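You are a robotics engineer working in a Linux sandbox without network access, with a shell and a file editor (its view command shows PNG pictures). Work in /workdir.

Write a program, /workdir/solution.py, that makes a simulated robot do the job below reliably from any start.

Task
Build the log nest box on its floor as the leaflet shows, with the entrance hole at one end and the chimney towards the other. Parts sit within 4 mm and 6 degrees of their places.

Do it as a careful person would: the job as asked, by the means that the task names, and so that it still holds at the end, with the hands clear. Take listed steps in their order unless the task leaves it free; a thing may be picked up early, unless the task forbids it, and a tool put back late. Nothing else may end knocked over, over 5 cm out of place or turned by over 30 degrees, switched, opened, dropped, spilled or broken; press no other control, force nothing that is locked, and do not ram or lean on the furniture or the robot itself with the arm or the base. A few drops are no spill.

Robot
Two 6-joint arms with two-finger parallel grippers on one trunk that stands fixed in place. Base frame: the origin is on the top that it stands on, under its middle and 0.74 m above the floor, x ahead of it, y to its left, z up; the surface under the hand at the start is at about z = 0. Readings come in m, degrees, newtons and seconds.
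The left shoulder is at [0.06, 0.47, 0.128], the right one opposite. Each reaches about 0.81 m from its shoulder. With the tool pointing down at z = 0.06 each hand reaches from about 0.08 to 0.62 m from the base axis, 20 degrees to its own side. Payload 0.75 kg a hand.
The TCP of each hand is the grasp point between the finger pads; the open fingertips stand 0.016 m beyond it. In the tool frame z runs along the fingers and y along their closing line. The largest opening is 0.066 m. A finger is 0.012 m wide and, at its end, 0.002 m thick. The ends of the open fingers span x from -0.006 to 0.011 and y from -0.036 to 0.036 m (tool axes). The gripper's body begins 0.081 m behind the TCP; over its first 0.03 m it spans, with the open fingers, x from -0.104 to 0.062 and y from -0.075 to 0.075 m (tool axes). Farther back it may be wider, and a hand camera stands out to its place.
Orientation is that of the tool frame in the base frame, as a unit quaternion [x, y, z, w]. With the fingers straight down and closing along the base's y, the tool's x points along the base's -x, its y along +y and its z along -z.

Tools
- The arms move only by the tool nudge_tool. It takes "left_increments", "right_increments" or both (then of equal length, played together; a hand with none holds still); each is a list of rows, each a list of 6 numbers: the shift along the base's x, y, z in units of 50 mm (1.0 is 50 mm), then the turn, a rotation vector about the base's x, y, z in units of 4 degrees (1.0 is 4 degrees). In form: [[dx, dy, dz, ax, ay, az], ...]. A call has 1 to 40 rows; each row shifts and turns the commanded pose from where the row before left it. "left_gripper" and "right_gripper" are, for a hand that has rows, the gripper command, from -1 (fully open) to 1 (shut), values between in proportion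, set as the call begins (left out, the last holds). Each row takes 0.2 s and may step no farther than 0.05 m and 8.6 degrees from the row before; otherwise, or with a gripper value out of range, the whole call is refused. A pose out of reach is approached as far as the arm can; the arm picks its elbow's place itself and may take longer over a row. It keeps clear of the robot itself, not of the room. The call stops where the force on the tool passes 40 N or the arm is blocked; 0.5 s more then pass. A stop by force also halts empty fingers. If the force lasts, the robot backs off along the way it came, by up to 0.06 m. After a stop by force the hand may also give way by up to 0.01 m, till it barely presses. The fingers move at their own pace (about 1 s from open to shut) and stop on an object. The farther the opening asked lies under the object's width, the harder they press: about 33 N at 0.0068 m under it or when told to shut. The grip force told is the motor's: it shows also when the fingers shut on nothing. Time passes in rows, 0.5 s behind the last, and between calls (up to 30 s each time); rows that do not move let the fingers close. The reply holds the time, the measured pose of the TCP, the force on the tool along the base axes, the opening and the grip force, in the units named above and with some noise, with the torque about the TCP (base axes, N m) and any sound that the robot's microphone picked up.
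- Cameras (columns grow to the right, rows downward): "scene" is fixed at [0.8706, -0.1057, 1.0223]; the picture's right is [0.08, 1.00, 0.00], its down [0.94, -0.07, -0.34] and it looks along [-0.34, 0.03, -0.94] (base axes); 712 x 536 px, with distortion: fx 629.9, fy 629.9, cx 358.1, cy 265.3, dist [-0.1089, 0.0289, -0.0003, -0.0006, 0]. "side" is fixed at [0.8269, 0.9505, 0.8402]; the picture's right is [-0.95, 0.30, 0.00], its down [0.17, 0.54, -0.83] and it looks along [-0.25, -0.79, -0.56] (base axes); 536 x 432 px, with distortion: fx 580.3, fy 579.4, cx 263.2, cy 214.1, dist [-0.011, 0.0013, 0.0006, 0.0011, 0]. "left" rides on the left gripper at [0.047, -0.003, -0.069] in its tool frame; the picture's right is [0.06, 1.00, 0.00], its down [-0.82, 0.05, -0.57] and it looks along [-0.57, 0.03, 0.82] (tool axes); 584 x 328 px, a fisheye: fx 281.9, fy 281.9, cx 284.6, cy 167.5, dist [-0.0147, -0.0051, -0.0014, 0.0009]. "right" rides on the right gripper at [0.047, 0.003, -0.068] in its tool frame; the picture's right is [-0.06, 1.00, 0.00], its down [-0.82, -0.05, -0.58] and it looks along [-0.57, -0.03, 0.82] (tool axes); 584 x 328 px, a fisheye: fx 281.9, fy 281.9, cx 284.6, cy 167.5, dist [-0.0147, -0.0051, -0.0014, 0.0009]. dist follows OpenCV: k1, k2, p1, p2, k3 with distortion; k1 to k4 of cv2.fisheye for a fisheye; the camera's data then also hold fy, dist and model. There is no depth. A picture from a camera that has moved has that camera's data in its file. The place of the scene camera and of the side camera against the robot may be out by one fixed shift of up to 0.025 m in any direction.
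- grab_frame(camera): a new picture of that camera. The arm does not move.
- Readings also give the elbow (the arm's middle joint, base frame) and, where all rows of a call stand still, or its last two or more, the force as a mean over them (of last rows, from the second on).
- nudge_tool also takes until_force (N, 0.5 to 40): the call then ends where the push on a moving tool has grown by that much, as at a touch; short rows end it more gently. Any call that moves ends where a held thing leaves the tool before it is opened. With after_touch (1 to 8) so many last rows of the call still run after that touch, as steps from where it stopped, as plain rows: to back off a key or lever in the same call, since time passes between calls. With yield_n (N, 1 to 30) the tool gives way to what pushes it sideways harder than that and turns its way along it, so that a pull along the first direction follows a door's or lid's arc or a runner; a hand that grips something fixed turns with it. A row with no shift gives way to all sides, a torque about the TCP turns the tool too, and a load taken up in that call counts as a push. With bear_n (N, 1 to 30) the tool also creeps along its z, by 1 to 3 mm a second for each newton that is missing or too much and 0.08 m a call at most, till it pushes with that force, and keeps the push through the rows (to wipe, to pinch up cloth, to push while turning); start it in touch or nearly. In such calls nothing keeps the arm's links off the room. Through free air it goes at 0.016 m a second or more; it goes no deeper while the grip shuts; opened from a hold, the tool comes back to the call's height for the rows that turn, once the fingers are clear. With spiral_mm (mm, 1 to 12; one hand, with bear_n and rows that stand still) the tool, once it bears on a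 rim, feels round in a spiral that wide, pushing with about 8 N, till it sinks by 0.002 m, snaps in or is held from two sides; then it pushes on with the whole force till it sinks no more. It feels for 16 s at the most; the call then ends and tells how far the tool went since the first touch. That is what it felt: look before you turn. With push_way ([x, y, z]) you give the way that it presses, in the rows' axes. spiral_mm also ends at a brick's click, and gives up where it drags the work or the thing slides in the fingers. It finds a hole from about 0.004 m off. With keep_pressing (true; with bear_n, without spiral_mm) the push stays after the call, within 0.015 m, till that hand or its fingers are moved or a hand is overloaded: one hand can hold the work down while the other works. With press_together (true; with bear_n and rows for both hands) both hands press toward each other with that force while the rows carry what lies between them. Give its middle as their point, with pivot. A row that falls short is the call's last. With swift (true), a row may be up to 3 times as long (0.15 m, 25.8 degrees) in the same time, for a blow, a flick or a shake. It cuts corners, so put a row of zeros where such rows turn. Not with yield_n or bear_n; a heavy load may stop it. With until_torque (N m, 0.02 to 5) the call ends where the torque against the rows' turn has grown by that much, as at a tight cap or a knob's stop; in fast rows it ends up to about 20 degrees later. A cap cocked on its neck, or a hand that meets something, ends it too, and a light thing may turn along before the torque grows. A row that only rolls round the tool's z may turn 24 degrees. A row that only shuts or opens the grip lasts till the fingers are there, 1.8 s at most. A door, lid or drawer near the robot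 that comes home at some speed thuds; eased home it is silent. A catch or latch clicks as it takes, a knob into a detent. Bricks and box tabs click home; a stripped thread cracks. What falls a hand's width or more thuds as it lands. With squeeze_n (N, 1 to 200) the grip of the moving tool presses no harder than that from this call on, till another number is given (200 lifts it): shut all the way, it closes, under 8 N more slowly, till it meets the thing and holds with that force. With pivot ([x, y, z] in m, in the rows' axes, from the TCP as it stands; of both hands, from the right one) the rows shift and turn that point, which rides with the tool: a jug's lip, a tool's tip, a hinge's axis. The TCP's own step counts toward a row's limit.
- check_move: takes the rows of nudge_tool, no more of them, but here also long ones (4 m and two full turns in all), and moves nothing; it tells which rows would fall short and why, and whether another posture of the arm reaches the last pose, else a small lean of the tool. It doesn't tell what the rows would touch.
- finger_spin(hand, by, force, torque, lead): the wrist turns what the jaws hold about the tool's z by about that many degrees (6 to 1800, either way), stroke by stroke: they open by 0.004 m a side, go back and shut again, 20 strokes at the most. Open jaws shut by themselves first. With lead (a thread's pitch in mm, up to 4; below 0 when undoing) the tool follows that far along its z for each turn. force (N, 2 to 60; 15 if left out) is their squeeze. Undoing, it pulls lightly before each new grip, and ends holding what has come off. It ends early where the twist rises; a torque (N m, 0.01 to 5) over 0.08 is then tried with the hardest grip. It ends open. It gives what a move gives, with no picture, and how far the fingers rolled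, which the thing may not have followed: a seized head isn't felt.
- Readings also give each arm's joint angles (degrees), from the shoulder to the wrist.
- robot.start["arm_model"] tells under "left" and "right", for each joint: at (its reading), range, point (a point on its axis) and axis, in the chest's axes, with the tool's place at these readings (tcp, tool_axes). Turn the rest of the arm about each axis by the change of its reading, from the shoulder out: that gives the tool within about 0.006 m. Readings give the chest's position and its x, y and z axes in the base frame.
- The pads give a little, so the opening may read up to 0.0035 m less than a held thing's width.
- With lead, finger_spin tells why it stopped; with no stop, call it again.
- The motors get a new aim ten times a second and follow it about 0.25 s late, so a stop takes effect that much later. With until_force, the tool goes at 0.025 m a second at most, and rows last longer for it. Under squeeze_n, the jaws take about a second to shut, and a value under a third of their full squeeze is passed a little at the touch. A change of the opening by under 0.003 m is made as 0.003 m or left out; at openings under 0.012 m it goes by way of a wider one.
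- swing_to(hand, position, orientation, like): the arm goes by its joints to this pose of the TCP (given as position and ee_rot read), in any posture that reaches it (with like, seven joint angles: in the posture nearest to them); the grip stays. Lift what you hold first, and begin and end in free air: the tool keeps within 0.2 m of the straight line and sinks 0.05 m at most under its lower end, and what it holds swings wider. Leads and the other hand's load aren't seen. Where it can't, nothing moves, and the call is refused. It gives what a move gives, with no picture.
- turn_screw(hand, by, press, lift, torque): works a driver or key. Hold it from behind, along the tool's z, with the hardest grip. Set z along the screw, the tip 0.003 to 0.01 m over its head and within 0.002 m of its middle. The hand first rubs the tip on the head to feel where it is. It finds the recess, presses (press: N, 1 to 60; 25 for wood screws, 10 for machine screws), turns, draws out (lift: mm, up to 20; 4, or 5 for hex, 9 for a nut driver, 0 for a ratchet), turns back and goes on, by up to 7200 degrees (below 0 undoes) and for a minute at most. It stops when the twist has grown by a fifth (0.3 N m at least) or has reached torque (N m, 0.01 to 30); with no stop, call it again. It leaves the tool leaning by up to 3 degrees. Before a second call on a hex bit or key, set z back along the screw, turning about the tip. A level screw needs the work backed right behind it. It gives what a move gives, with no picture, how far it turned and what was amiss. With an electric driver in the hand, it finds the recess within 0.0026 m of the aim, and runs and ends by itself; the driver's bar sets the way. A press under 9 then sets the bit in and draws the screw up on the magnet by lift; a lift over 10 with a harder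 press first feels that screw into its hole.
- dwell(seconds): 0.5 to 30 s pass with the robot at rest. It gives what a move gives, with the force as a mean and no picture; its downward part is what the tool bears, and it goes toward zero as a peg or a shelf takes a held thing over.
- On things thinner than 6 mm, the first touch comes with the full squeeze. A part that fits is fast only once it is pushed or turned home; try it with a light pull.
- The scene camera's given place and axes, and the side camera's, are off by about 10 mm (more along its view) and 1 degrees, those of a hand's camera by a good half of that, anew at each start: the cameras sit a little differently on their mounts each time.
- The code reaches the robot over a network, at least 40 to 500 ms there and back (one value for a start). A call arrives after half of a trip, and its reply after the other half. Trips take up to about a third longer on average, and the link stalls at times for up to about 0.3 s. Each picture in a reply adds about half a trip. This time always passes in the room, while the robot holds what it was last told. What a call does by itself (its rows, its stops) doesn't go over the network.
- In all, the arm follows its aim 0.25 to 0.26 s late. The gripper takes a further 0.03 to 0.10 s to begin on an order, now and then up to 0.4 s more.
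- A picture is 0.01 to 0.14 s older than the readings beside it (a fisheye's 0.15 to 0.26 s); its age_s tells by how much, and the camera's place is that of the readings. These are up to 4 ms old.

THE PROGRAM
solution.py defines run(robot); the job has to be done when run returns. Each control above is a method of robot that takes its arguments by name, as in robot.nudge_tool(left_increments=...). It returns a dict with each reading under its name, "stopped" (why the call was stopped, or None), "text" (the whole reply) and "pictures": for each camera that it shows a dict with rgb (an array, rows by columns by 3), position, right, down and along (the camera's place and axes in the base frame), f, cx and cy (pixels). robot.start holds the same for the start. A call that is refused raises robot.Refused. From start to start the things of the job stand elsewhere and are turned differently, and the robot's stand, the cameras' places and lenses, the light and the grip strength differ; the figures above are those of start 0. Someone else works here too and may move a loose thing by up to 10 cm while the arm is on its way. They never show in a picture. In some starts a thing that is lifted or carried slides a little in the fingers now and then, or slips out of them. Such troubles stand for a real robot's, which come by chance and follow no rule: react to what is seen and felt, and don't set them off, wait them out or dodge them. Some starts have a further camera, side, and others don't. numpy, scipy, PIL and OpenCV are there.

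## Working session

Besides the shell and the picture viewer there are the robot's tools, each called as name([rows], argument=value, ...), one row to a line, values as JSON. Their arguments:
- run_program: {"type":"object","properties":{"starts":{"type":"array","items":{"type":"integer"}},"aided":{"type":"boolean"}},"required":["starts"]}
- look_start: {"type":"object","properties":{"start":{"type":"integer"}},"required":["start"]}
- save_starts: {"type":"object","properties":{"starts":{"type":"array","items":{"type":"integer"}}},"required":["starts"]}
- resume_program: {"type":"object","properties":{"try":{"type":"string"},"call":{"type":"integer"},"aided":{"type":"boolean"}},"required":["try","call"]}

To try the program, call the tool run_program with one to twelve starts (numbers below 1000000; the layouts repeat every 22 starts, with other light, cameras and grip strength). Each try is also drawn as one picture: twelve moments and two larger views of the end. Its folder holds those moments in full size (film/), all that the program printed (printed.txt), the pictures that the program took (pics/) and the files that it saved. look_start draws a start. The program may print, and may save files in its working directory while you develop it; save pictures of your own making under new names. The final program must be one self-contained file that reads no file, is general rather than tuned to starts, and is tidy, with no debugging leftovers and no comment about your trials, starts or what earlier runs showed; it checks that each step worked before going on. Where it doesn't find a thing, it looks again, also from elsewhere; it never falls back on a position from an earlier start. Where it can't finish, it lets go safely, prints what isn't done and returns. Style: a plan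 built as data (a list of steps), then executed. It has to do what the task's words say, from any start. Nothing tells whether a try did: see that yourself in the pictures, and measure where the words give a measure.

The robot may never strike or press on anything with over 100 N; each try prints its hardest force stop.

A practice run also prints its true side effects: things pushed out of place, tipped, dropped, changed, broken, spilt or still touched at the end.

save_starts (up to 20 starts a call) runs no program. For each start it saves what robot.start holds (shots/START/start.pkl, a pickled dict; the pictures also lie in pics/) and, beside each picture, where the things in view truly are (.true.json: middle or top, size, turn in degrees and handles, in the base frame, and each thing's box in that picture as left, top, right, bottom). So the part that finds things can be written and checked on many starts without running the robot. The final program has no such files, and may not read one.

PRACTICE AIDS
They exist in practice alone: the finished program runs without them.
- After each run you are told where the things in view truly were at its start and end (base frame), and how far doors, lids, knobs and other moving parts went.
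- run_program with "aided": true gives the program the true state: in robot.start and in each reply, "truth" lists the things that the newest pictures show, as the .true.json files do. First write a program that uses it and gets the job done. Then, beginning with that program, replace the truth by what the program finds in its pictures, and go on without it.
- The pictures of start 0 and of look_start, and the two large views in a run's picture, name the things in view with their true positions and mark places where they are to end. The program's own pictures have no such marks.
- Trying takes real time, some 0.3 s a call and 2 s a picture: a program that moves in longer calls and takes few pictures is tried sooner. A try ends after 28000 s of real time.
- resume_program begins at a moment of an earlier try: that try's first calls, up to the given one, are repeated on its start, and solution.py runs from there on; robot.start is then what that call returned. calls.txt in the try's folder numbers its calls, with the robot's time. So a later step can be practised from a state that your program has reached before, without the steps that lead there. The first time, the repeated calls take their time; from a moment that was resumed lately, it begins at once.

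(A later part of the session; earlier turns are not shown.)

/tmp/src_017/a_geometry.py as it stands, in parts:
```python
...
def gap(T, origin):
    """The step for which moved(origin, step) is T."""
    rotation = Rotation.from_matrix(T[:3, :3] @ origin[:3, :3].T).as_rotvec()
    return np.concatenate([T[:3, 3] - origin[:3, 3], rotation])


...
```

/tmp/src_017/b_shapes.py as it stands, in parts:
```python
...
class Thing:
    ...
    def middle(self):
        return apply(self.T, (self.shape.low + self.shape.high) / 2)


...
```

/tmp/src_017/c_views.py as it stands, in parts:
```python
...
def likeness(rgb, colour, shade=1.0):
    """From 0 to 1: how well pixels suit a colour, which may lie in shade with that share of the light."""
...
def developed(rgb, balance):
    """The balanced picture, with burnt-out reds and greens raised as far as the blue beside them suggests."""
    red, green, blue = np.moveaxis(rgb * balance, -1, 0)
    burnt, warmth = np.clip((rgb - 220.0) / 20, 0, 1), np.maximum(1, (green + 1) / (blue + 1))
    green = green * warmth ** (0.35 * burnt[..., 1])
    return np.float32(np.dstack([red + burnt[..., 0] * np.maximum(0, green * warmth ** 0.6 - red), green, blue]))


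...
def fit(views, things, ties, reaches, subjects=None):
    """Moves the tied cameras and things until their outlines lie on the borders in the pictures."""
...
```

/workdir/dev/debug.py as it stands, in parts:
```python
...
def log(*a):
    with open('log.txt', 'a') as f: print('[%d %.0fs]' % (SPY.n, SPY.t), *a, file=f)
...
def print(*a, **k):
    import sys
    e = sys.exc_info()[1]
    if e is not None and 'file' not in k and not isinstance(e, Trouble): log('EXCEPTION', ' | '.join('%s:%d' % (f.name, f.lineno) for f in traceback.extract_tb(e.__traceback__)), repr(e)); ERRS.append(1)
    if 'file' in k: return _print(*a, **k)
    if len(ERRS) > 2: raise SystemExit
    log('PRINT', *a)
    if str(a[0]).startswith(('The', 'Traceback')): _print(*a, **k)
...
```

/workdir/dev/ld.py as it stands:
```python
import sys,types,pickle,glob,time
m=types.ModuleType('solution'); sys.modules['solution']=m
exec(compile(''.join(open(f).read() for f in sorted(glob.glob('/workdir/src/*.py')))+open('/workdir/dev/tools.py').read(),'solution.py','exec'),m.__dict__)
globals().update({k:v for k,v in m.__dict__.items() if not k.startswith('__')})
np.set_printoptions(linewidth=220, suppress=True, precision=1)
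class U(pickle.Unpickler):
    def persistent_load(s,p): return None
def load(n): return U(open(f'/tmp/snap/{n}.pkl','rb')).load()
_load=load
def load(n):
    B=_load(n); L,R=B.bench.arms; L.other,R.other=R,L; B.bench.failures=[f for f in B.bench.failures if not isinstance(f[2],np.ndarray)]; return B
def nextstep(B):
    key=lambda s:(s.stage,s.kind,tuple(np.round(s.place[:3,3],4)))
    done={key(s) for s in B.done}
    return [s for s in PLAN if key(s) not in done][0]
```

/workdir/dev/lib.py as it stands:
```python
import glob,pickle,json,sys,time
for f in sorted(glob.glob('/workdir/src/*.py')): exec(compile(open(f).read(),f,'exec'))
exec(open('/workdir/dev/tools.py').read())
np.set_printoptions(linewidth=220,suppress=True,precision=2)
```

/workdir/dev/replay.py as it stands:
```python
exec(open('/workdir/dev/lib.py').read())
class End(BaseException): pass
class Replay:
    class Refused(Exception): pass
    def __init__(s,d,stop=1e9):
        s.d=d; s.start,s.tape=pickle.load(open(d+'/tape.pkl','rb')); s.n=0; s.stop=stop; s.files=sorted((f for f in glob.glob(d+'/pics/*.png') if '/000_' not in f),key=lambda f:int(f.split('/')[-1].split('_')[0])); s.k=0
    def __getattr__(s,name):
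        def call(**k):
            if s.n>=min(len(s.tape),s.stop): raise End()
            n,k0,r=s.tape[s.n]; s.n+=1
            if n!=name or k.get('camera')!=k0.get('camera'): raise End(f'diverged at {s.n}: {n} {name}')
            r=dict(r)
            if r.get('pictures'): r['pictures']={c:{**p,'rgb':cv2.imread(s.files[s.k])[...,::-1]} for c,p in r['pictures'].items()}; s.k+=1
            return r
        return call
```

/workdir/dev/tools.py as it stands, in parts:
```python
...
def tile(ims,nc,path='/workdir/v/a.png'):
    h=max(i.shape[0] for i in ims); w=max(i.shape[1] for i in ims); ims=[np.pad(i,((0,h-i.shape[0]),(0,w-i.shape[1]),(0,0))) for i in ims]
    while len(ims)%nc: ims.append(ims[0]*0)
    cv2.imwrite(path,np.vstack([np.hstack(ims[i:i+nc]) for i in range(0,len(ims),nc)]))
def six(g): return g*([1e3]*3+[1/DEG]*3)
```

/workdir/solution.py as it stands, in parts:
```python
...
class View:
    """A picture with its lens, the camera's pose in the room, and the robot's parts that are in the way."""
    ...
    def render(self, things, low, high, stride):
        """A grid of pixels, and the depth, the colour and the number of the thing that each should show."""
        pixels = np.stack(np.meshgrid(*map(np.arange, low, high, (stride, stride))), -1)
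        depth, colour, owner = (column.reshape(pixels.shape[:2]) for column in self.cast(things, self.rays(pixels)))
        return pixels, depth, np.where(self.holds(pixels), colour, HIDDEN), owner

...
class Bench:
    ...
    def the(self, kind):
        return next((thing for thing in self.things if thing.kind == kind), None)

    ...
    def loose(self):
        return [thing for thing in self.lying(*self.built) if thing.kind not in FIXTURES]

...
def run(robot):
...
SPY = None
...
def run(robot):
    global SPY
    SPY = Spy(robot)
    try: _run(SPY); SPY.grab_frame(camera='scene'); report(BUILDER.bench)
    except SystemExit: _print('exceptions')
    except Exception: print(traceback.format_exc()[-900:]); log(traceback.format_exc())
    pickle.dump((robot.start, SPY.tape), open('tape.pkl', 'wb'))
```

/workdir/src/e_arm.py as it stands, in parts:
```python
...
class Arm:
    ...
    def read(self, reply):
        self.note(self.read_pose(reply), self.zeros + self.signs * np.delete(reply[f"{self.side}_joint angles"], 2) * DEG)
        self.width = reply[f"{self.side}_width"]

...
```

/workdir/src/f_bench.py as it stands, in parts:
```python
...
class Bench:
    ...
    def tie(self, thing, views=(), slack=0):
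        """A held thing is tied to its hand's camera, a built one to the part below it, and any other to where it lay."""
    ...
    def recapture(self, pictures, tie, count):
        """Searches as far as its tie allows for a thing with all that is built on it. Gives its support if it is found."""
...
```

```bash
cd /workdir; for d in runs/019_* runs/020_*; do echo "${d#runs/} $(awk '/> set_in .* ridge pole/{on=1;s=""} on&&/\] look/&&/load/{match($0,/g\[[^]]*\]/); g=substr($0,RSTART+2,RLENGTH-3); split(g,a," "); s=s" ("a[1]","a[3]")"} on&&/misfit ridge/{m=$0} on&&/> let_go/{sub(/.*pole /,"",m); r=m" g"s; on=0} END{print r}' $d/log.txt | cut -c1-120)"; done; ls /tmp/tints | wc -l
```

```text
019_start100 [0.7 0.9 0.4] dz -0.3 g (-1.3,0.8) (-0.6,1.9) (1.3,-1.5) (-0.2,0.) (-0.3,0.4)
019_start101 [-0.6  1.  -0.9] dz -0.5 g (-1.1,0.9) (-0.5,0.3) (-0.2,-0.2) (-0.2,0.3) (-0.,0.1)
019_start102 [-0.8  0.4  1.5] dz 3.1 g (-1.3,2.7) (0.4,-0.4) (0.4,-1.4) (-0.6,0.2)
019_start103 [0.8 0.3 0.6] dz -1.1 g (-1.7,3.) (-0.1,-0.1) (0.3,-0.5) (0.3,-0.2)
019_start104 [-0.9  0.4  1.1] dz 0.7 g (-6.7,1.8) (0.,0.4) (0.,-0.1) (-0.,0.2) (0.,-0.1) (0.,0.2)
019_start105 [0.8 0.3 1.6] dz 3.1 g (-1.6,1.6) (-0.2,0.3) (0.9,-2.1) (0.1,-0.2) (-0.,-0.2) (-0.,-0.1) (-0.1,0.2)
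019_start106 [-1.1 -1.   2.3] dz -3.8 g (0.,0.) (-0.5,3.2) (0.7,-2.3) (0.,-0.2) (0.4,0.3) (0.,0.) (-0.3,-0.3) (-0.2,-0.1) (-0.1,-0.4)
019_start107 [-1.1 -1.1  1.1] dz -4.2 g (0.3,0.9) (-0.6,2.1) (-0.3,-0.6) (0.8,0.3) (-1.7,1.1) (-0.2,0.2) (1.1,-0.5) (0.7,-1.3) (0.1,0
019_start108 [ 1.4 -0.4  1.4] dz 2.8 g (-2.7,2.4) (1.5,-0.2) (0.4,-0.4) (0.7,-1.7) (0.2,0.2) (-0.1,-0.4) (0.1,0.1)
019_start109 [-0.2  1.   1.3] dz -2.7 g (0.7,0.6) (-0.5,0.5) (0.4,-0.4) (-0.3,-0.)
019_start110 [-0.2 -0.6  2.6] dz -2.5 g (-0.5,2.5) (-0.1,-1.3) (-0.2,-0.5) (0.,0.)
020_start111 [-0.  -1.  -0.7] dz -0.9 g (-1.,1.1) (-0.3,0.4) (-0.7,0.) (0.,-0.) (0.1,0.)
020_start112 [ 0.2 -1.4  0.8] dz 1.0 g (-1.6,2.) (-0.4,-0.3) (-1.6,2.8) (2.8,-1.2) (-0.1,-0.1) (-0.2,-0.1) (-0.7,-0.9) (0.,0.) (1.3,0
020_start113 [ 1.7 -0.  -1. ] dz 0.2 g (-2.6,1.2) (0.1,-0.2) (-0.4,0.1) (0.3,0.1) (-0.3,0.1) (-0.1,0.1) (-0.3,0.) (0.3,-0.1)
020_start114 [ 0.9 -0.5  1.3] dz 3.4 g (-1.6,2.1) (-0.5,-0.3) (1.2,-1.5) (-0.5,0.6)
020_start115 [-0.3 -1.1  0.2] dz -0.5 g (-2.,3.2) (-0.3,0.1) (0.,0.1) (-0.4,-0.)
020_start116 [-1.2  1.2  0.1] dz -0.9 g (-1.3,1.8) (-0.3,0.1) (-0.1,0.2) (0.3,0.1) (0.2,-0.1) (0.1,-0.2) (-0.6,-0.6)
020_start117 
020_start118 [ 1.1 -0.1 -0.1] dz -0.5 g (-0.2,0.3) (-0.5,0.5) (-0.4,0.1) (-0.3,0.1)
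020_start119 [-0.2  0.3 -0.2] dz 0.2 g (-0.4,0.4) (-0.2,0.4) (-0.2,0.) (0.1,-0.)
020_start120 [ 1.1 -0.3  2. ] dz 2.4 g (0.1,0.7) (-0.,-0.) (-0.1,-0.5) (-0.2,-0.1)
020_start121 [ 1.6 -0.4  2.6] dz 0.0 g (3.6,2.4) (0.2,0.) (0.2,0.1) (-0.4,-0.2) (0.3,-0.2) (-0.1,0.1) (-0.,0.1)
14
```

```bash
cd /workdir; export OMP_NUM_THREADS=1; cat > /tmp/a.py <<'E'
exec(open('/workdir/dev/ld.py').read())
for n in 70,72,77,82:
    B=load(f'020_start117_{n}'); b=B.bench; arm=b.arms[1]
    th=arm.load or min((t for t in b.things if t.kind=='log'),key=lambda t:np.linalg.norm(t.middle[:2]-(.58,-.07))); v=b.close_up; T=th.T; views={arm:v}
    s=fit([v],b.things,[b.tie(th,views)],(9,5,3,2,2))[th]; print(n,'fit',s.found,s.expected,'%.2f %.2f'%(s.share,s.weakest),s.good,s.poor,six(gap(th.T,T))); th.T=T
    for sl in 1,4:
        s=b.recapture([v],b.tie(th,views,sl),4000); print('  recapture',sl,s and (s.found,s.expected,round(s.weakest,2)),six(gap(th.T,T))); th.T=T
E
python3 /tmp/a.py; ls /tmp/tints | wc -l
```

```text
70 fit 74 109 0.67 0.27 False False [-2.9 -0.5  0.1 -0.  -0.  -0.1]
  recapture 1 None [0. 0. 0. 0. 0. 0.]
  recapture 4 None [0. 0. 0. 0. 0. 0.]
72 fit 119 177 0.66 0.17 False True [-2.4 -0.1  0.1 -0.1 -0.   0.1]
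  recapture 1 (np.int64(124), 145, np.float64(0.61)) [ -2.4 -25.3  -0.3  -0.1   0.    0. ]
  recapture 4 (np.int64(126), 136, np.float64(0.78)) [ -2.4 -33.4  -0.3  -0.    0.    0. ]
77 fit 52 126 0.41 0.29 False False [ 0.  -0.6  0.2 -0.1 -0.2 -0.1]
  recapture 1 None [0. 0. 0. 0. 0. 0.]
  recapture 4 (np.int64(88), 134, np.float64(0.36)) [ -0.3 -17.1   0.4   1.1  -0.3  -0.2]
82 fit 62 140 0.44 0.28 False False [ 0.   0.1  0.3  1.  -0.1 -0.2]
  recapture 1 None [0. 0. 0. 0. 0. 0.]
  recapture 4 None [0. 0. 0. 0. 0. 0.]
14
```

```bash
cd /workdir; export OMP_NUM_THREADS=1; ps aux | grep python | head -5 | cut -c1-150; cat /tmp/tints.log | tail -3; cat > dev/neither.py <<'E'
# neither.py RUNDIR : supports of targets, loads and glanced things -> /tmp/neither/RUN.pkl
exec(open('/workdir/dev/replay.py').read())
import os, shutil, types
d=os.path.abspath(sys.argv[1]); name=os.path.basename(d)
w='/tmp/rn_'+name; shutil.rmtree(w,ignore_errors=True); os.makedirs(w); os.makedirs('/tmp/neither',exist_ok=True); os.chdir(w)
m=types.ModuleType('solution'); sys.modules['solution']=m
exec(compile(open(d+'/solution.py').read(),'solution.py','exec'),m.__dict__)
out=[]; pix=[]; row=lambda w,t,s:(m.SPY.n,w,t.kind,int(s.found),s.expected,round(float(s.weakest),2),bool(s.good),bool(s.poor))
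vi=m.View.__init__
def init(s,p,b=1.): vi(s,p,b); s.raw=p['rgb']; s.bal=b
m.View.__init__=init
fit0=m.fit
def fit(*a,**k):
    r=fit0(*a,**k)
    if sys._getframe(1).f_code.co_name=='glance':
        b=m.BUILDER.bench; out.extend(row('glance',t,r[t]) for t in b.loose()+[b.the('floor')])
    return r
m.fit=fit
look0=m.Bench.look
def look(s,*arms):
    r=look0(s,*arms); f=sys._getframe(1)
    if f.f_code.co_name=='take': out.append(row('take',f.f_locals['thing'],r[f.f_locals['thing']]))
    out.extend(row('load',a.load,r[a.load]) for a in arms if a.load); out.extend(row('loose',t,r[t]) for t in s.loose() if t in r)
    v=s.close_up
    if any(a.load and a.load.kind=='ridge pole' for a in arms) or m.SPY.n%5==0:
        px,dep,col,own=v.render(s.things,(0,0),v.size,2)
        for c in m.WHITE,m.PINE:
            k=cv2.erode(np.uint8(col==c),np.ones((3,3)))>0; pix.append((c,v.bal,v.raw[px[k][:,1],px[k][:,0]]))
    return r
m.Bench.look=look
try: m.run(Replay(d))
except End: pass
pickle.dump((out,pix),open(f'/tmp/neither/{name}.pkl','wb'))
E
ls /tmp/tints | wc -l
```

```text
agent    13001  0.0  0.0   3660  2416 ?        S    22:00   0:00 xargs -P1 -I{} python3 dev/tints.py {} 60
agent    13263  0.0  0.0   4320  2672 ?        S    22:09   0:00 grep python
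15
```

```bash
cd /workdir; export OMP_NUM_THREADS=1; for s in 020_start121 019_start100 019_start104 019_start108 020_start112 020_start115 020_start116 019_start110 020_start120 019_start105; do echo runs/$s; done | xargs -P2 -I{} python3 dev/neither.py {} ; ls /tmp/neither
```

```text
The nest box is built. No part is seen more than 2.9 mm beside its place.
Still running in the background as job /tmp/bash_jobs.1000/e60becc1ab01 (pid 13283).
```

```bash
cd /workdir; ls /tmp/neither; cat > /tmp/p.py <<'E'
exec(open('/workdir/dev/ld.py').read())
import glob
D={}
for f in glob.glob('/tmp/tints/*.pkl'):
    for c,bal,raw in pickle.load(open(f,'rb')):
        if len(raw): D.setdefault(c,[]).append(np.hstack([raw,np.tile(bal,(len(raw),1))]))
for f in glob.glob('/tmp/neither/*.pkl'):
    for c,bal,raw in pickle.load(open(f,'rb'))[1]:
        if len(raw): D.setdefault(c,[]).append(np.hstack([raw,np.tile(bal,(len(raw),1))]))
D={c:np.vstack(v) for c,v in D.items()}; pickle.dump(D,open('/tmp/D.pkl','wb'))
for c,X in D.items():
    print('colour',c,len(X)); raw,bal=X[:,:3],X[:,3:]; im=raw*bal; dev=developed(raw[None],bal[None])[0]
    for lo,hi in (0,150),(150,200),(200,220),(220,235),(235,245),(245,252),(252,256):
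        k=(raw[:,1]>=lo)&(raw[:,1]<hi)
        if k.sum()<50: continue
        b=np.log((im[k,2]+4)/(im[k,1]+4)); a=np.log((im[k,0]+4)/(im[k,1]+4))
        print(lo,hi,k.sum(),'a',np.round(100*np.percentile(a,[5,50,95])),'b',np.round(100*np.percentile(b,[1,5,25,50,75,95,99])),'like',np.round(100*np.percentile(likeness(dev[k],c,.3),[5,25,50])))
E
python3 /tmp/p.py
```

```text
019_start100.pkl
019_start104.pkl
019_start108.pkl
020_start112.pkl
020_start121.pkl
colour 1 2192320
0 150 629785 a [ 4.  9. 45.] b [-23. -17. -13. -11.  -8.  -2.   0.] like [ 1. 20. 44.]
150 200 656271 a [ 4.  7. 10.] b [-15. -13. -10.  -8.  -7.  -5.  -2.] like [44. 66. 77.]
200 220 341809 a [2. 6. 8.] b [-13. -11.  -8.  -7.  -6.  -3.   3.] like [60. 77. 88.]
220 235 202239 a [1. 5. 8.] b [-12. -11.  -8.  -6.  -5.  -1.   3.] like [56. 72. 88.]
235 245 113193 a [-2.  4.  8.] b [-12. -11.  -8.  -5.  -3.   1.   3.] like [42. 65. 84.]
245 252 63475 a [-6.  3.  8.] b [-13. -11.  -7.  -5.  -3.   2.   3.] like [41. 67. 86.]
252 256 185548 a [-7.  3.  8.] b [-13.  -9.  -7.  -4.  -0.   4.   5.] like [52. 67. 75.]
colour 4 519992
0 150 257022 a [22. 29. 37.] b [-55. -51. -44. -41. -37. -24. -15.] like [ 7. 15. 25.]
150 200 91753 a [10. 24. 29.] b [-43. -41. -38. -36. -33. -25. -18.] like [34. 49. 64.]
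200 220 62665 a [ 0. 12. 25.] b [-40. -38. -33. -29. -22. -17. -14.] like [13. 29. 70.]
220 235 50926 a [ 0.  4. 19.] b [-39. -36. -28. -22. -20. -16. -14.] like [17. 30. 52.]
235 245 16495 a [ 0.  5. 15.] b [-38. -36. -30. -24. -19. -15. -11.] like [23. 42. 62.]
245 252 8405 a [ 0.  5. 12.] b [-39. -38. -31. -27. -22. -12.  -7.] like [15. 35. 68.]
252 256 32726 a [0. 8. 8.] b [-37. -33. -23. -11.  -7.  -7.  -3.] like [ 9. 10. 17.]
```

```bash
cd /workdir; cat > /tmp/p.py <<'E'
exec(open('/workdir/dev/ld.py').read())
D=pickle.load(open('/tmp/D.pkl','rb'))
def L(rgb,t,shade=.3):
    red,green,blue=np.moveaxis(np.log(rgb+4),-1,0); a,b,sa,sb,dark,light,k=t
    lit,sh=(np.maximum(0,np.maximum(np.log(dark*s+4)-green,green-np.log(light+4)))/.15 for s in(1,shade))
    da=red-green-a; return 1/(1+((da/sa)**2+((blue-green-b-k*da)/sb)**2+np.minimum(lit**2,2+sh**2))/6)**2
for t in (.18,-.32,.07,.07,130,400,0),(.16,-.29,.11,.06,120,400,-.8),(.16,-.28,.11,.06,120,400,-.9),(.16,-.27,.11,.065,120,400,-.9):
  print(t)
  for c in 4,1:
    X=D[c][::5]; raw,bal=X[:,:3],X[:,3:]; dev=developed(raw[None],bal[None])[0]
    print('  ',c,*[np.round(100*np.percentile(L(dev[(raw[:,1]>=lo)&(raw[:,1]<hi)],t),[5,25,50] if c==4 else [50,95])) for lo,hi in ((0,150),(150,200),(200,220),(220,235),(235,252),(252,256))])
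  print('   plank, board, stone',[L(np.array([g*np.exp(a),g,g*np.exp(b)]),t).round(2).item()*100 for a,b,g in((.16,-.165,140),(.24,-.19,85),(.08,-.07,150))])
import glob,collections
for w in 'take','load','glance','loose':
    R=[(f[-7:-4],)+r for f in glob.glob('/tmp/neither/*.pkl') for r in pickle.load(open(f,'rb'))[0] if r[1]==w and r[5-1]>=15]
    N=[r for r in R if not r[-1] and not r[-2]]; print(w,len(R),'poor',sum(r[-1] for r in R),'neither',len(N),'big',sum(r[5]>30 for r in N),collections.Counter(r[3] for r in N))
    if w!='loose': print('   ',[(r[0],r[1])+r[3:7] for r in N][:25])
    if w=='take': print('   weakest pct',np.percentile([r[6] for r in R],[1,2,5,10,25,50])*100,'expected',np.percentile([r[5] for r in R],[0,1,5]))
E
python3 /tmp/p.py; ls /tmp/neither | wc -l
```

```text
(0.18, -0.32, 0.07, 0.07, 130, 400, 0)
   4 [ 7. 15. 25.] [33. 49. 64.] [13. 29. 70.] [17. 30. 52.] [19. 40. 64.] [ 9. 10. 17.]
   1 [10. 22.] [ 9. 15.] [ 7. 12.] [ 7. 12.] [ 7. 16.] [ 6. 13.]
   plank, board, stone [28.000000000000004, 23.0, 8.0]
(0.16, -0.29, 0.11, 0.06, 120, 400, -0.8)
   4 [22. 30. 39.] [62. 71. 77.] [55. 68. 88.] [55. 72. 84.] [22. 47. 73.] [26. 34. 40.]
   1 [24. 46.] [27. 44.] [24. 38.] [26. 46.] [29. 56.] [26. 44.]
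   plank, board, stone [33.0, 14.000000000000002, 20.0]
(0.16, -0.28, 0.11, 0.06, 120, 400, -0.9)
   4 [23. 31. 39.] [60. 71. 77.] [50. 64. 86.] [52. 68. 81.] [21. 43. 68.] [26. 44. 46.]
   1 [30. 54.] [34. 54.] [31. 47.] [34. 56.] [37. 66.] [33. 54.]
   plank, board, stone [38.0, 14.000000000000002, 26.0]
(0.16, -0.27, 0.11, 0.065, 120, 400, -0.9)
   4 [23. 32. 40.] [60. 70. 77.] [49. 62. 83.] [51. 66. 78.] [22. 43. 66.] [28. 51. 53.]
   1 [37. 62.] [42. 62.] [39. 55.] [41. 62.] [44. 71.] [40. 61.]
   plank, board, stone [48.0, 19.0, 33.0]
take 261 poor 1 neither 0 big 0 Counter()
    []
   weakest pct [35.2 42.  64.  70.  82.  91. ] expected [38.  41.2 58. ]
load 618 poor 0 neither 3 big 3 Counter({'chimney': 2, 'ridge pole': 1})
    [('108', 611, 'chimney', 123, 149, 0.28), ('112', 558, 'ridge pole', 49, 122, 0.28), ('115', 712, 'chimney', 70, 128, 0.23)]
glance 1052 poor 2 neither 1 big 0 Counter({'ridge pole': 1})
    [('108', 165, 'ridge pole', 7, 17, 0.56)]
loose 2755 poor 7 neither 8 big 3 Counter({'log': 5, 'roof': 1, 'chimney': 1, 'ridge pole': 1})
6
```

```bash
cd /workdir; for r in 019_start108 020_start115 020_start120; do echo == $r; awk '/STEP 9/{on=1} on' runs/$r/log.txt | grep "misfit\|RUB\|LOWER\|let_go\|STEP\|MOVED" | cut -c1-150; done
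```

```text
== 019_start108
[488 784s] === STEP 9 ridge pole [  0.    0.  157.5]
[528 874s] LOWER ridge pole [-0.1  0.2  9.9 -0.2  2.5  9.5] -> [ 1.7  0.1  0.6  1.7 -0.1 -0.8]
[531 874s] misfit ridge pole [ 1.   0.4 -0.1] dz 3.2
[532 879s] LOWER ridge pole [ 0.1 -0.  10.5  0.   0.   7.3] -> [ 1.5 -0.4  2.4  1.5 -0.6 -1.5]
[535 879s] misfit ridge pole [ 1.7 -0.2  1.9] dz 4.6
[535 879s] misfit ridge pole [ 1.6 -1.2  1.6] dz 4.1
[539 884s] misfit ridge pole [ 1.8 -0.9  1.2] dz 3.0
[543 888s] misfit ridge pole [ 1.4 -0.4  1.4] dz 2.8
[547 893s] > let_go right
[553 899s] === STEP 10 roof [  0.    0.  105.3]
[567 939s] look  r 215/261 d[ 0.  -0.3 -0.8 -0.  -0.2 -0.1] l 273/299 d[ 0.1 -0.3 -0.4 -0.1 -0.   0.1] load 383/394 g[ 0.   0.1 -0.  -0.   0.  -0. ] f
[587 986s] LOWER roof [-1.1 -1.5 21.1 -1.2  0.1 18.1] -> [-1.  -0.8  0.9 -1.  -0.9  0.1]
[590 986s] misfit roof [-0.2 -1.   0.4] dz 0.8
[590 986s] misfit roof [-0.  -0.1  0.4] dz 0.8
[590 986s] > let_go right
[596 994s] === STEP 11 chimney [ 40.2   0.  216.6]
[611 1032s] look  +S l 313/343 d[ 0.1  0.7 -0.3  0.1 -0.  -0. ] load 123/149 g[0. 0. 0. 0. 0. 0.] r 331/417 d[-0.6  1.1 -0.1  0.   0.  -0. ] floor 6/7
[620 1048s] LOWER chimney [-0.9 -0.7  7.1 -1.1  0.3 13.9] -> [-2.3 -1.2  6.9 -2.4 -1.3 12.3]
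[623 1048s] misfit chimney [-2.1 -1.7 10. ] dz -1.1
[638 1072s] RUB chimney 15 [-1.  -2.9] sank 19.7
[641 1072s] misfit chimney [ 1.6 -2.4 -9.6] dz -1.6
[642 1076s] LOWER chimney [ 0.1 -0.3 -2.5 -0.1  0.3  5.3] -> [ 0.6 -0.7 -2.7  0.3 -0.   5.3]
[645 1076s] misfit chimney [ 2.2 -2.6  1.2] dz -1.9
[645 1076s] misfit chimney [ 2.6 -1.4  1.2] dz -1.9
[645 1076s] > let_go left
[650 1083s] misfit chimney [ 2.9 -1.7  0.9] dz -1.4
[653 1099s] misfit log [ 2.2 -0.6  0. ] dz 0.0
[653 1099s] misfit entrance gable [ 2.1 -2.2  0. ] dz 0.0
[653 1099s] misfit plain gable [ 2.  -1.4  0. ] dz -0.0
[653 1099s] misfit ridge pole [0.6 2.  0. ] dz 0.0
[653 1099s] misfit roof [ 2.1  2.7 -0. ] dz 0.0
[653 1099s] misfit chimney [1.7 2.9 0. ] dz 0.0
== 020_start115
[587 914s] === STEP 9 ridge pole [  0.    0.  157.5]
[627 1000s] LOWER ridge pole [ 0.7 -0.8 12.7  0.6  1.5 16.2] -> [-0.8  0.2 -1.4 -0.8  0.2 -0.5]
[630 1000s] misfit ridge pole [-0.2 -0.5 -1.4] dz -0.5
[631 1004s] LOWER ridge pole [ 0.   0.   7.4  0.  -0.   7.9] -> [-0.3  0.2  0.6 -0.3  0.4  0.4]
[634 1004s] misfit ridge pole [ 0.  -0.8  0.2] dz -0.4
[634 1004s] misfit ridge pole [-0.3 -1.1  0.2] dz -0.5
[634 1004s] > let_go right
[640 1011s] === STEP 10 roof [  0.    0.  105.3]
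[655 1053s] look  r 291/328 d[ 0.6  1.  -1.4 -0.  -0.2 -0.1] l 262/301 d[ 0.3 -0.3 -0.6 -0.1 -0.  -0. ] load 418/441 g[-0.1 -0.  -0.   0.   0.1 -0. ] 
[677 1102s] LOWER roof [-1.7 -2.7 20.9 -1.8  0.4 17.9] -> [-0.5 -1.1  1.2 -0.5 -0.7  0.7]
[680 1102s] misfit roof [-0.2 -0.2  0.3] dz -0.0
[680 1102s] misfit roof [-0.5  1.4  0.3] dz -0.0
[684 1106s] misfit roof [-0.8  1.4  0.3] dz -0.1
[688 1111s] misfit roof [-1.1  1.3  0.3] dz -0.1
[692 1115s] > let_go right
[698 1121s] === STEP 11 chimney [ 40.2   0.  216.6]
[722 1165s] look  +S l 370/414 d[-0.3  0.   0.2  0.   0.  -0. ] load 134/157 g[ 0.   0.1 -0.1 -0.1 -0.  -0.2] r 269/343 d[-0.5  0.1  0.3 -0.   0.1  0.
[723 1170s] LOWER chimney [ 0.8  0.8 12.   0.7  2.3  9.5] -> [ 1.3 -0.7 -1.9  1.3 -0.8 -1.8]
[726 1170s] misfit chimney [ 1.3 -0.1 -1.9] dz -0.6
[727 1175s] LOWER chimney [ 0.   0.1  7.5 -0.  -0.1 10.7] -> [ 0.3  0.3 -0.2  0.2  0.5  4.5]
[730 1175s] misfit chimney [1.5 0.7 1.7] dz -0.6
[730 1175s] misfit chimney [ 0.8 -0.7  1.7] dz -0.6
[730 1175s] > let_go left
[738 1196s] misfit log [0.7 2.8 0. ] dz 0.0
[738 1196s] misfit log [ 2.4 -1.5  0. ] dz 0.0
[738 1196s] misfit log [2.1 2.1 0. ] dz 0.0
[738 1196s] misfit log [1.8 2.6 0. ] dz 0.0
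[738 1196s] misfit log [ 2.  -1.8  0. ] dz 0.0
[738 1196s] misfit ridge pole [0.3 2.1 0. ] dz -0.0
== 020_start120
[500 778s] === STEP 9 ridge pole [  0.    0.  157.5]
[540 866s] look  +S r 350/380 d[-0.  -0.4 -0.7 -0.   0.  -0. ] load 146/186 g[ 0.1 -0.1  0.7  0.6 -0.5  0.1] l 355/413 d[-0.7 -1.7  0.1  0.1 -0.   0.1
[546 877s] LOWER ridge pole [-0.5 -1.3 11.  -0.6  0.4 13.9] -> [ 0.1  0.1 -1.5  0.1  0.6 -0.1]
[549 877s] misfit ridge pole [ 0.5 -0.3 -0.6] dz -1.1
[550 882s] LOWER ridge pole [-0.  -0.1  7.8 -0.   0.1  8.9] -> [ 0.   0.3  2.3  0.  -0.2  2.8]
[553 882s] misfit ridge pole [ 0.5 -0.4  2.2] dz 2.1
[553 882s] misfit ridge pole [ 1.1 -0.3  2. ] dz 2.4
[553 882s] > let_go right
[558 889s] misfit ridge pole [ 2.1  0.2 -0.3] dz 0.5
[559 889s] === STEP 10 roof [  0.    0.  105.3]
[582 943s] look  r 305/311 d[ 0.2 -1.  -1.6 -0.1 -0.3  0.3] load 224/225 g[-1.4  0.5  2.9 -0.5  0.8 -0. ] floor 0/0 MOVED leaflet [-2.7  4.1 -0.  -0. 
[588 962s] look  +S r 312/314 d[-0.8  0.7  0.2  0.1 -0.1 -0.1] load 291/294 g[-0.1 -0.  -0.1  0.  -0.   0. ] l 298/357 d[ 0.  -0.7  0.7  0.1 -0.2 -0.2
[593 972s] LOWER roof [-1.4 -2.7 20.9 -1.4 -0.8 18.9] -> [-0.7 -0.4  0.8 -0.7 -1.5  1. ]
[596 972s] misfit roof [-1.2 -0.5  0.6] dz 0.6
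[596 972s] misfit roof [-1.2 -0.3  0.5] dz 0.7
[600 976s] misfit roof [-1.5  0.1  0.3] dz 1.0
[604 980s] misfit roof [-1.3  0.4  0.2] dz 1.0
[608 985s] > let_go right
[614 992s] === STEP 11 chimney [ 40.2   0.  216.6]
[628 1032s] look  +S l 185/207 d[-0.2 -0.   0.1 -0.1  0.1 -0. ] load 41/58 g[ 0.1 -0.1 -0.2  0.1  0.6 -0. ] r 301/366 d[ 0.1  0.8 -0.3 -0.1  0.  -0. ]
[637 1043s] LOWER chimney [-0.8 -0.9  8.3 -0.8  1.4  9.3] -> [ 0.8 -1.2 -3.4  0.8 -0.  -2.1]
[640 1043s] misfit chimney [ 0.3 -0.6 -2.9] dz -0.4
[641 1047s] LOWER chimney [ 0.  -1.   7.1 -0.   1.   9.2] -> [ 0.5 -1.2 -1.3  0.5 -0.1  0.6]
[644 1047s] misfit chimney [ 0.7  0.  -1. ] dz -0.5
[644 1047s] misfit chimney [ 1.8 -1.1 -1. ] dz -0.5
[644 1047s] > let_go left
[649 1053s] misfit chimney [ 2.2 -1.   0.4] dz -0.6
[652 1067s] misfit entrance gable [2.1 1.3 0. ] dz -0.0
[652 1067s] misfit plain gable [2.1 1.3 0. ] dz -0.0
[652 1067s] misfit ridge pole [-1.9  2.2  0. ] dz -0.0
[652 1067s] misfit chimney [-2.2  1.   0. ] dz -0.0
```

```bash
cd /workdir; ls; ls src dev; wc -l src/*.py; ps aux | grep python | head; cat dev/mk.sh; cat dev/ed.py
```

```text
__pycache__
dev
pics
runs
shots
solution.py
src
start0
v
dev:
ba.py
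base0.py
base1.py
cams0.pkl
cams5.pkl
debug.py
dims.py
ed.py
ends.py
f.sh
fake.py
fing.pkl
fing2.pkl
kin0.py
ld.py
lib.py
links.py
mk.sh
mont.py
neither.py
ov.py
pine.py
raw.py
replay.py
rp.py
sh2.py
shape.pkl
show.py
snap.py
sol_019.py
startcams.pkl
stats.py
t1.py
t10.py
t11.py
t12.py
t13.py
t14.py
t2.py
t3.py
t4.py
t5.py
t6.py
t7.py
t8.py
t9.py
tints.py
tools.py
tr.sh
u1.py
u2.py
u3.py
u4.py
u5.py
u6.py
u7.py
u8.py
u9.py
up.py
v1.py
v2.py
v3.py
v4.py
v5.py
v6.py
v7.py
v8.py
v9.py
vis0.py
w1.py
w2.py
w3.py
w4.py
x1.py
x2.py
x3.py
x4.py
y1.py
y2.py
y3.py
y4.py
y5.py
y6.py
y7.py
z1.py
z2.py
z3.py
z4.py
z5.py
z6.py
z7.py
z8.py
z9.py

src:
a_geometry.py
b_shapes.py
c_views.py
d_finding.py
e_arm.py
f_bench.py
g_routes.py
h_job.py
    94 src/a_geometry.py
   196 src/b_shapes.py
   273 src/c_views.py
   244 src/d_finding.py
   300 src/e_arm.py
   394 src/f_bench.py
   240 src/g_routes.py
   431 src/h_job.py
  2172 total
agent    13942  0.0  0.0   4320  2652 ?        S    23:37   0:00 grep python
#!/bin/bash
# mk.sh [final | extra.py]
cd /workdir
if [ "$1" = final ]; then cat src/*.py > solution.py; else cat src/*.py > solution.py; echo >> solution.py; cat dev/tools.py $1 dev/debug.py >> solution.py; fi
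python3 -m py_compile solution.py && wc -l solution.py
def sub(path, old, new):
    path = path if '/' in path else [p for p in __import__('glob').glob('/workdir/src/*.py') if p.split('/')[-1][0] == path][0]
    s = open(path).read()
    assert s.count(old) == 1, (path, old, s.count(old))
    open(path, 'w').write(s.replace(old, new))
def between(path, a, b, new):
    path = path if '/' in path else [p for p in __import__('glob').glob('/workdir/src/*.py') if p.split('/')[-1][0] == path][0]
    s = open(path).read()
    assert s.count(a) == 1, (path, a, s.count(a))
    i = s.index(a); j = s.index(b, i) if b else len(s)
    open(path, 'w').write(s[:i] + new + s[j:])
```

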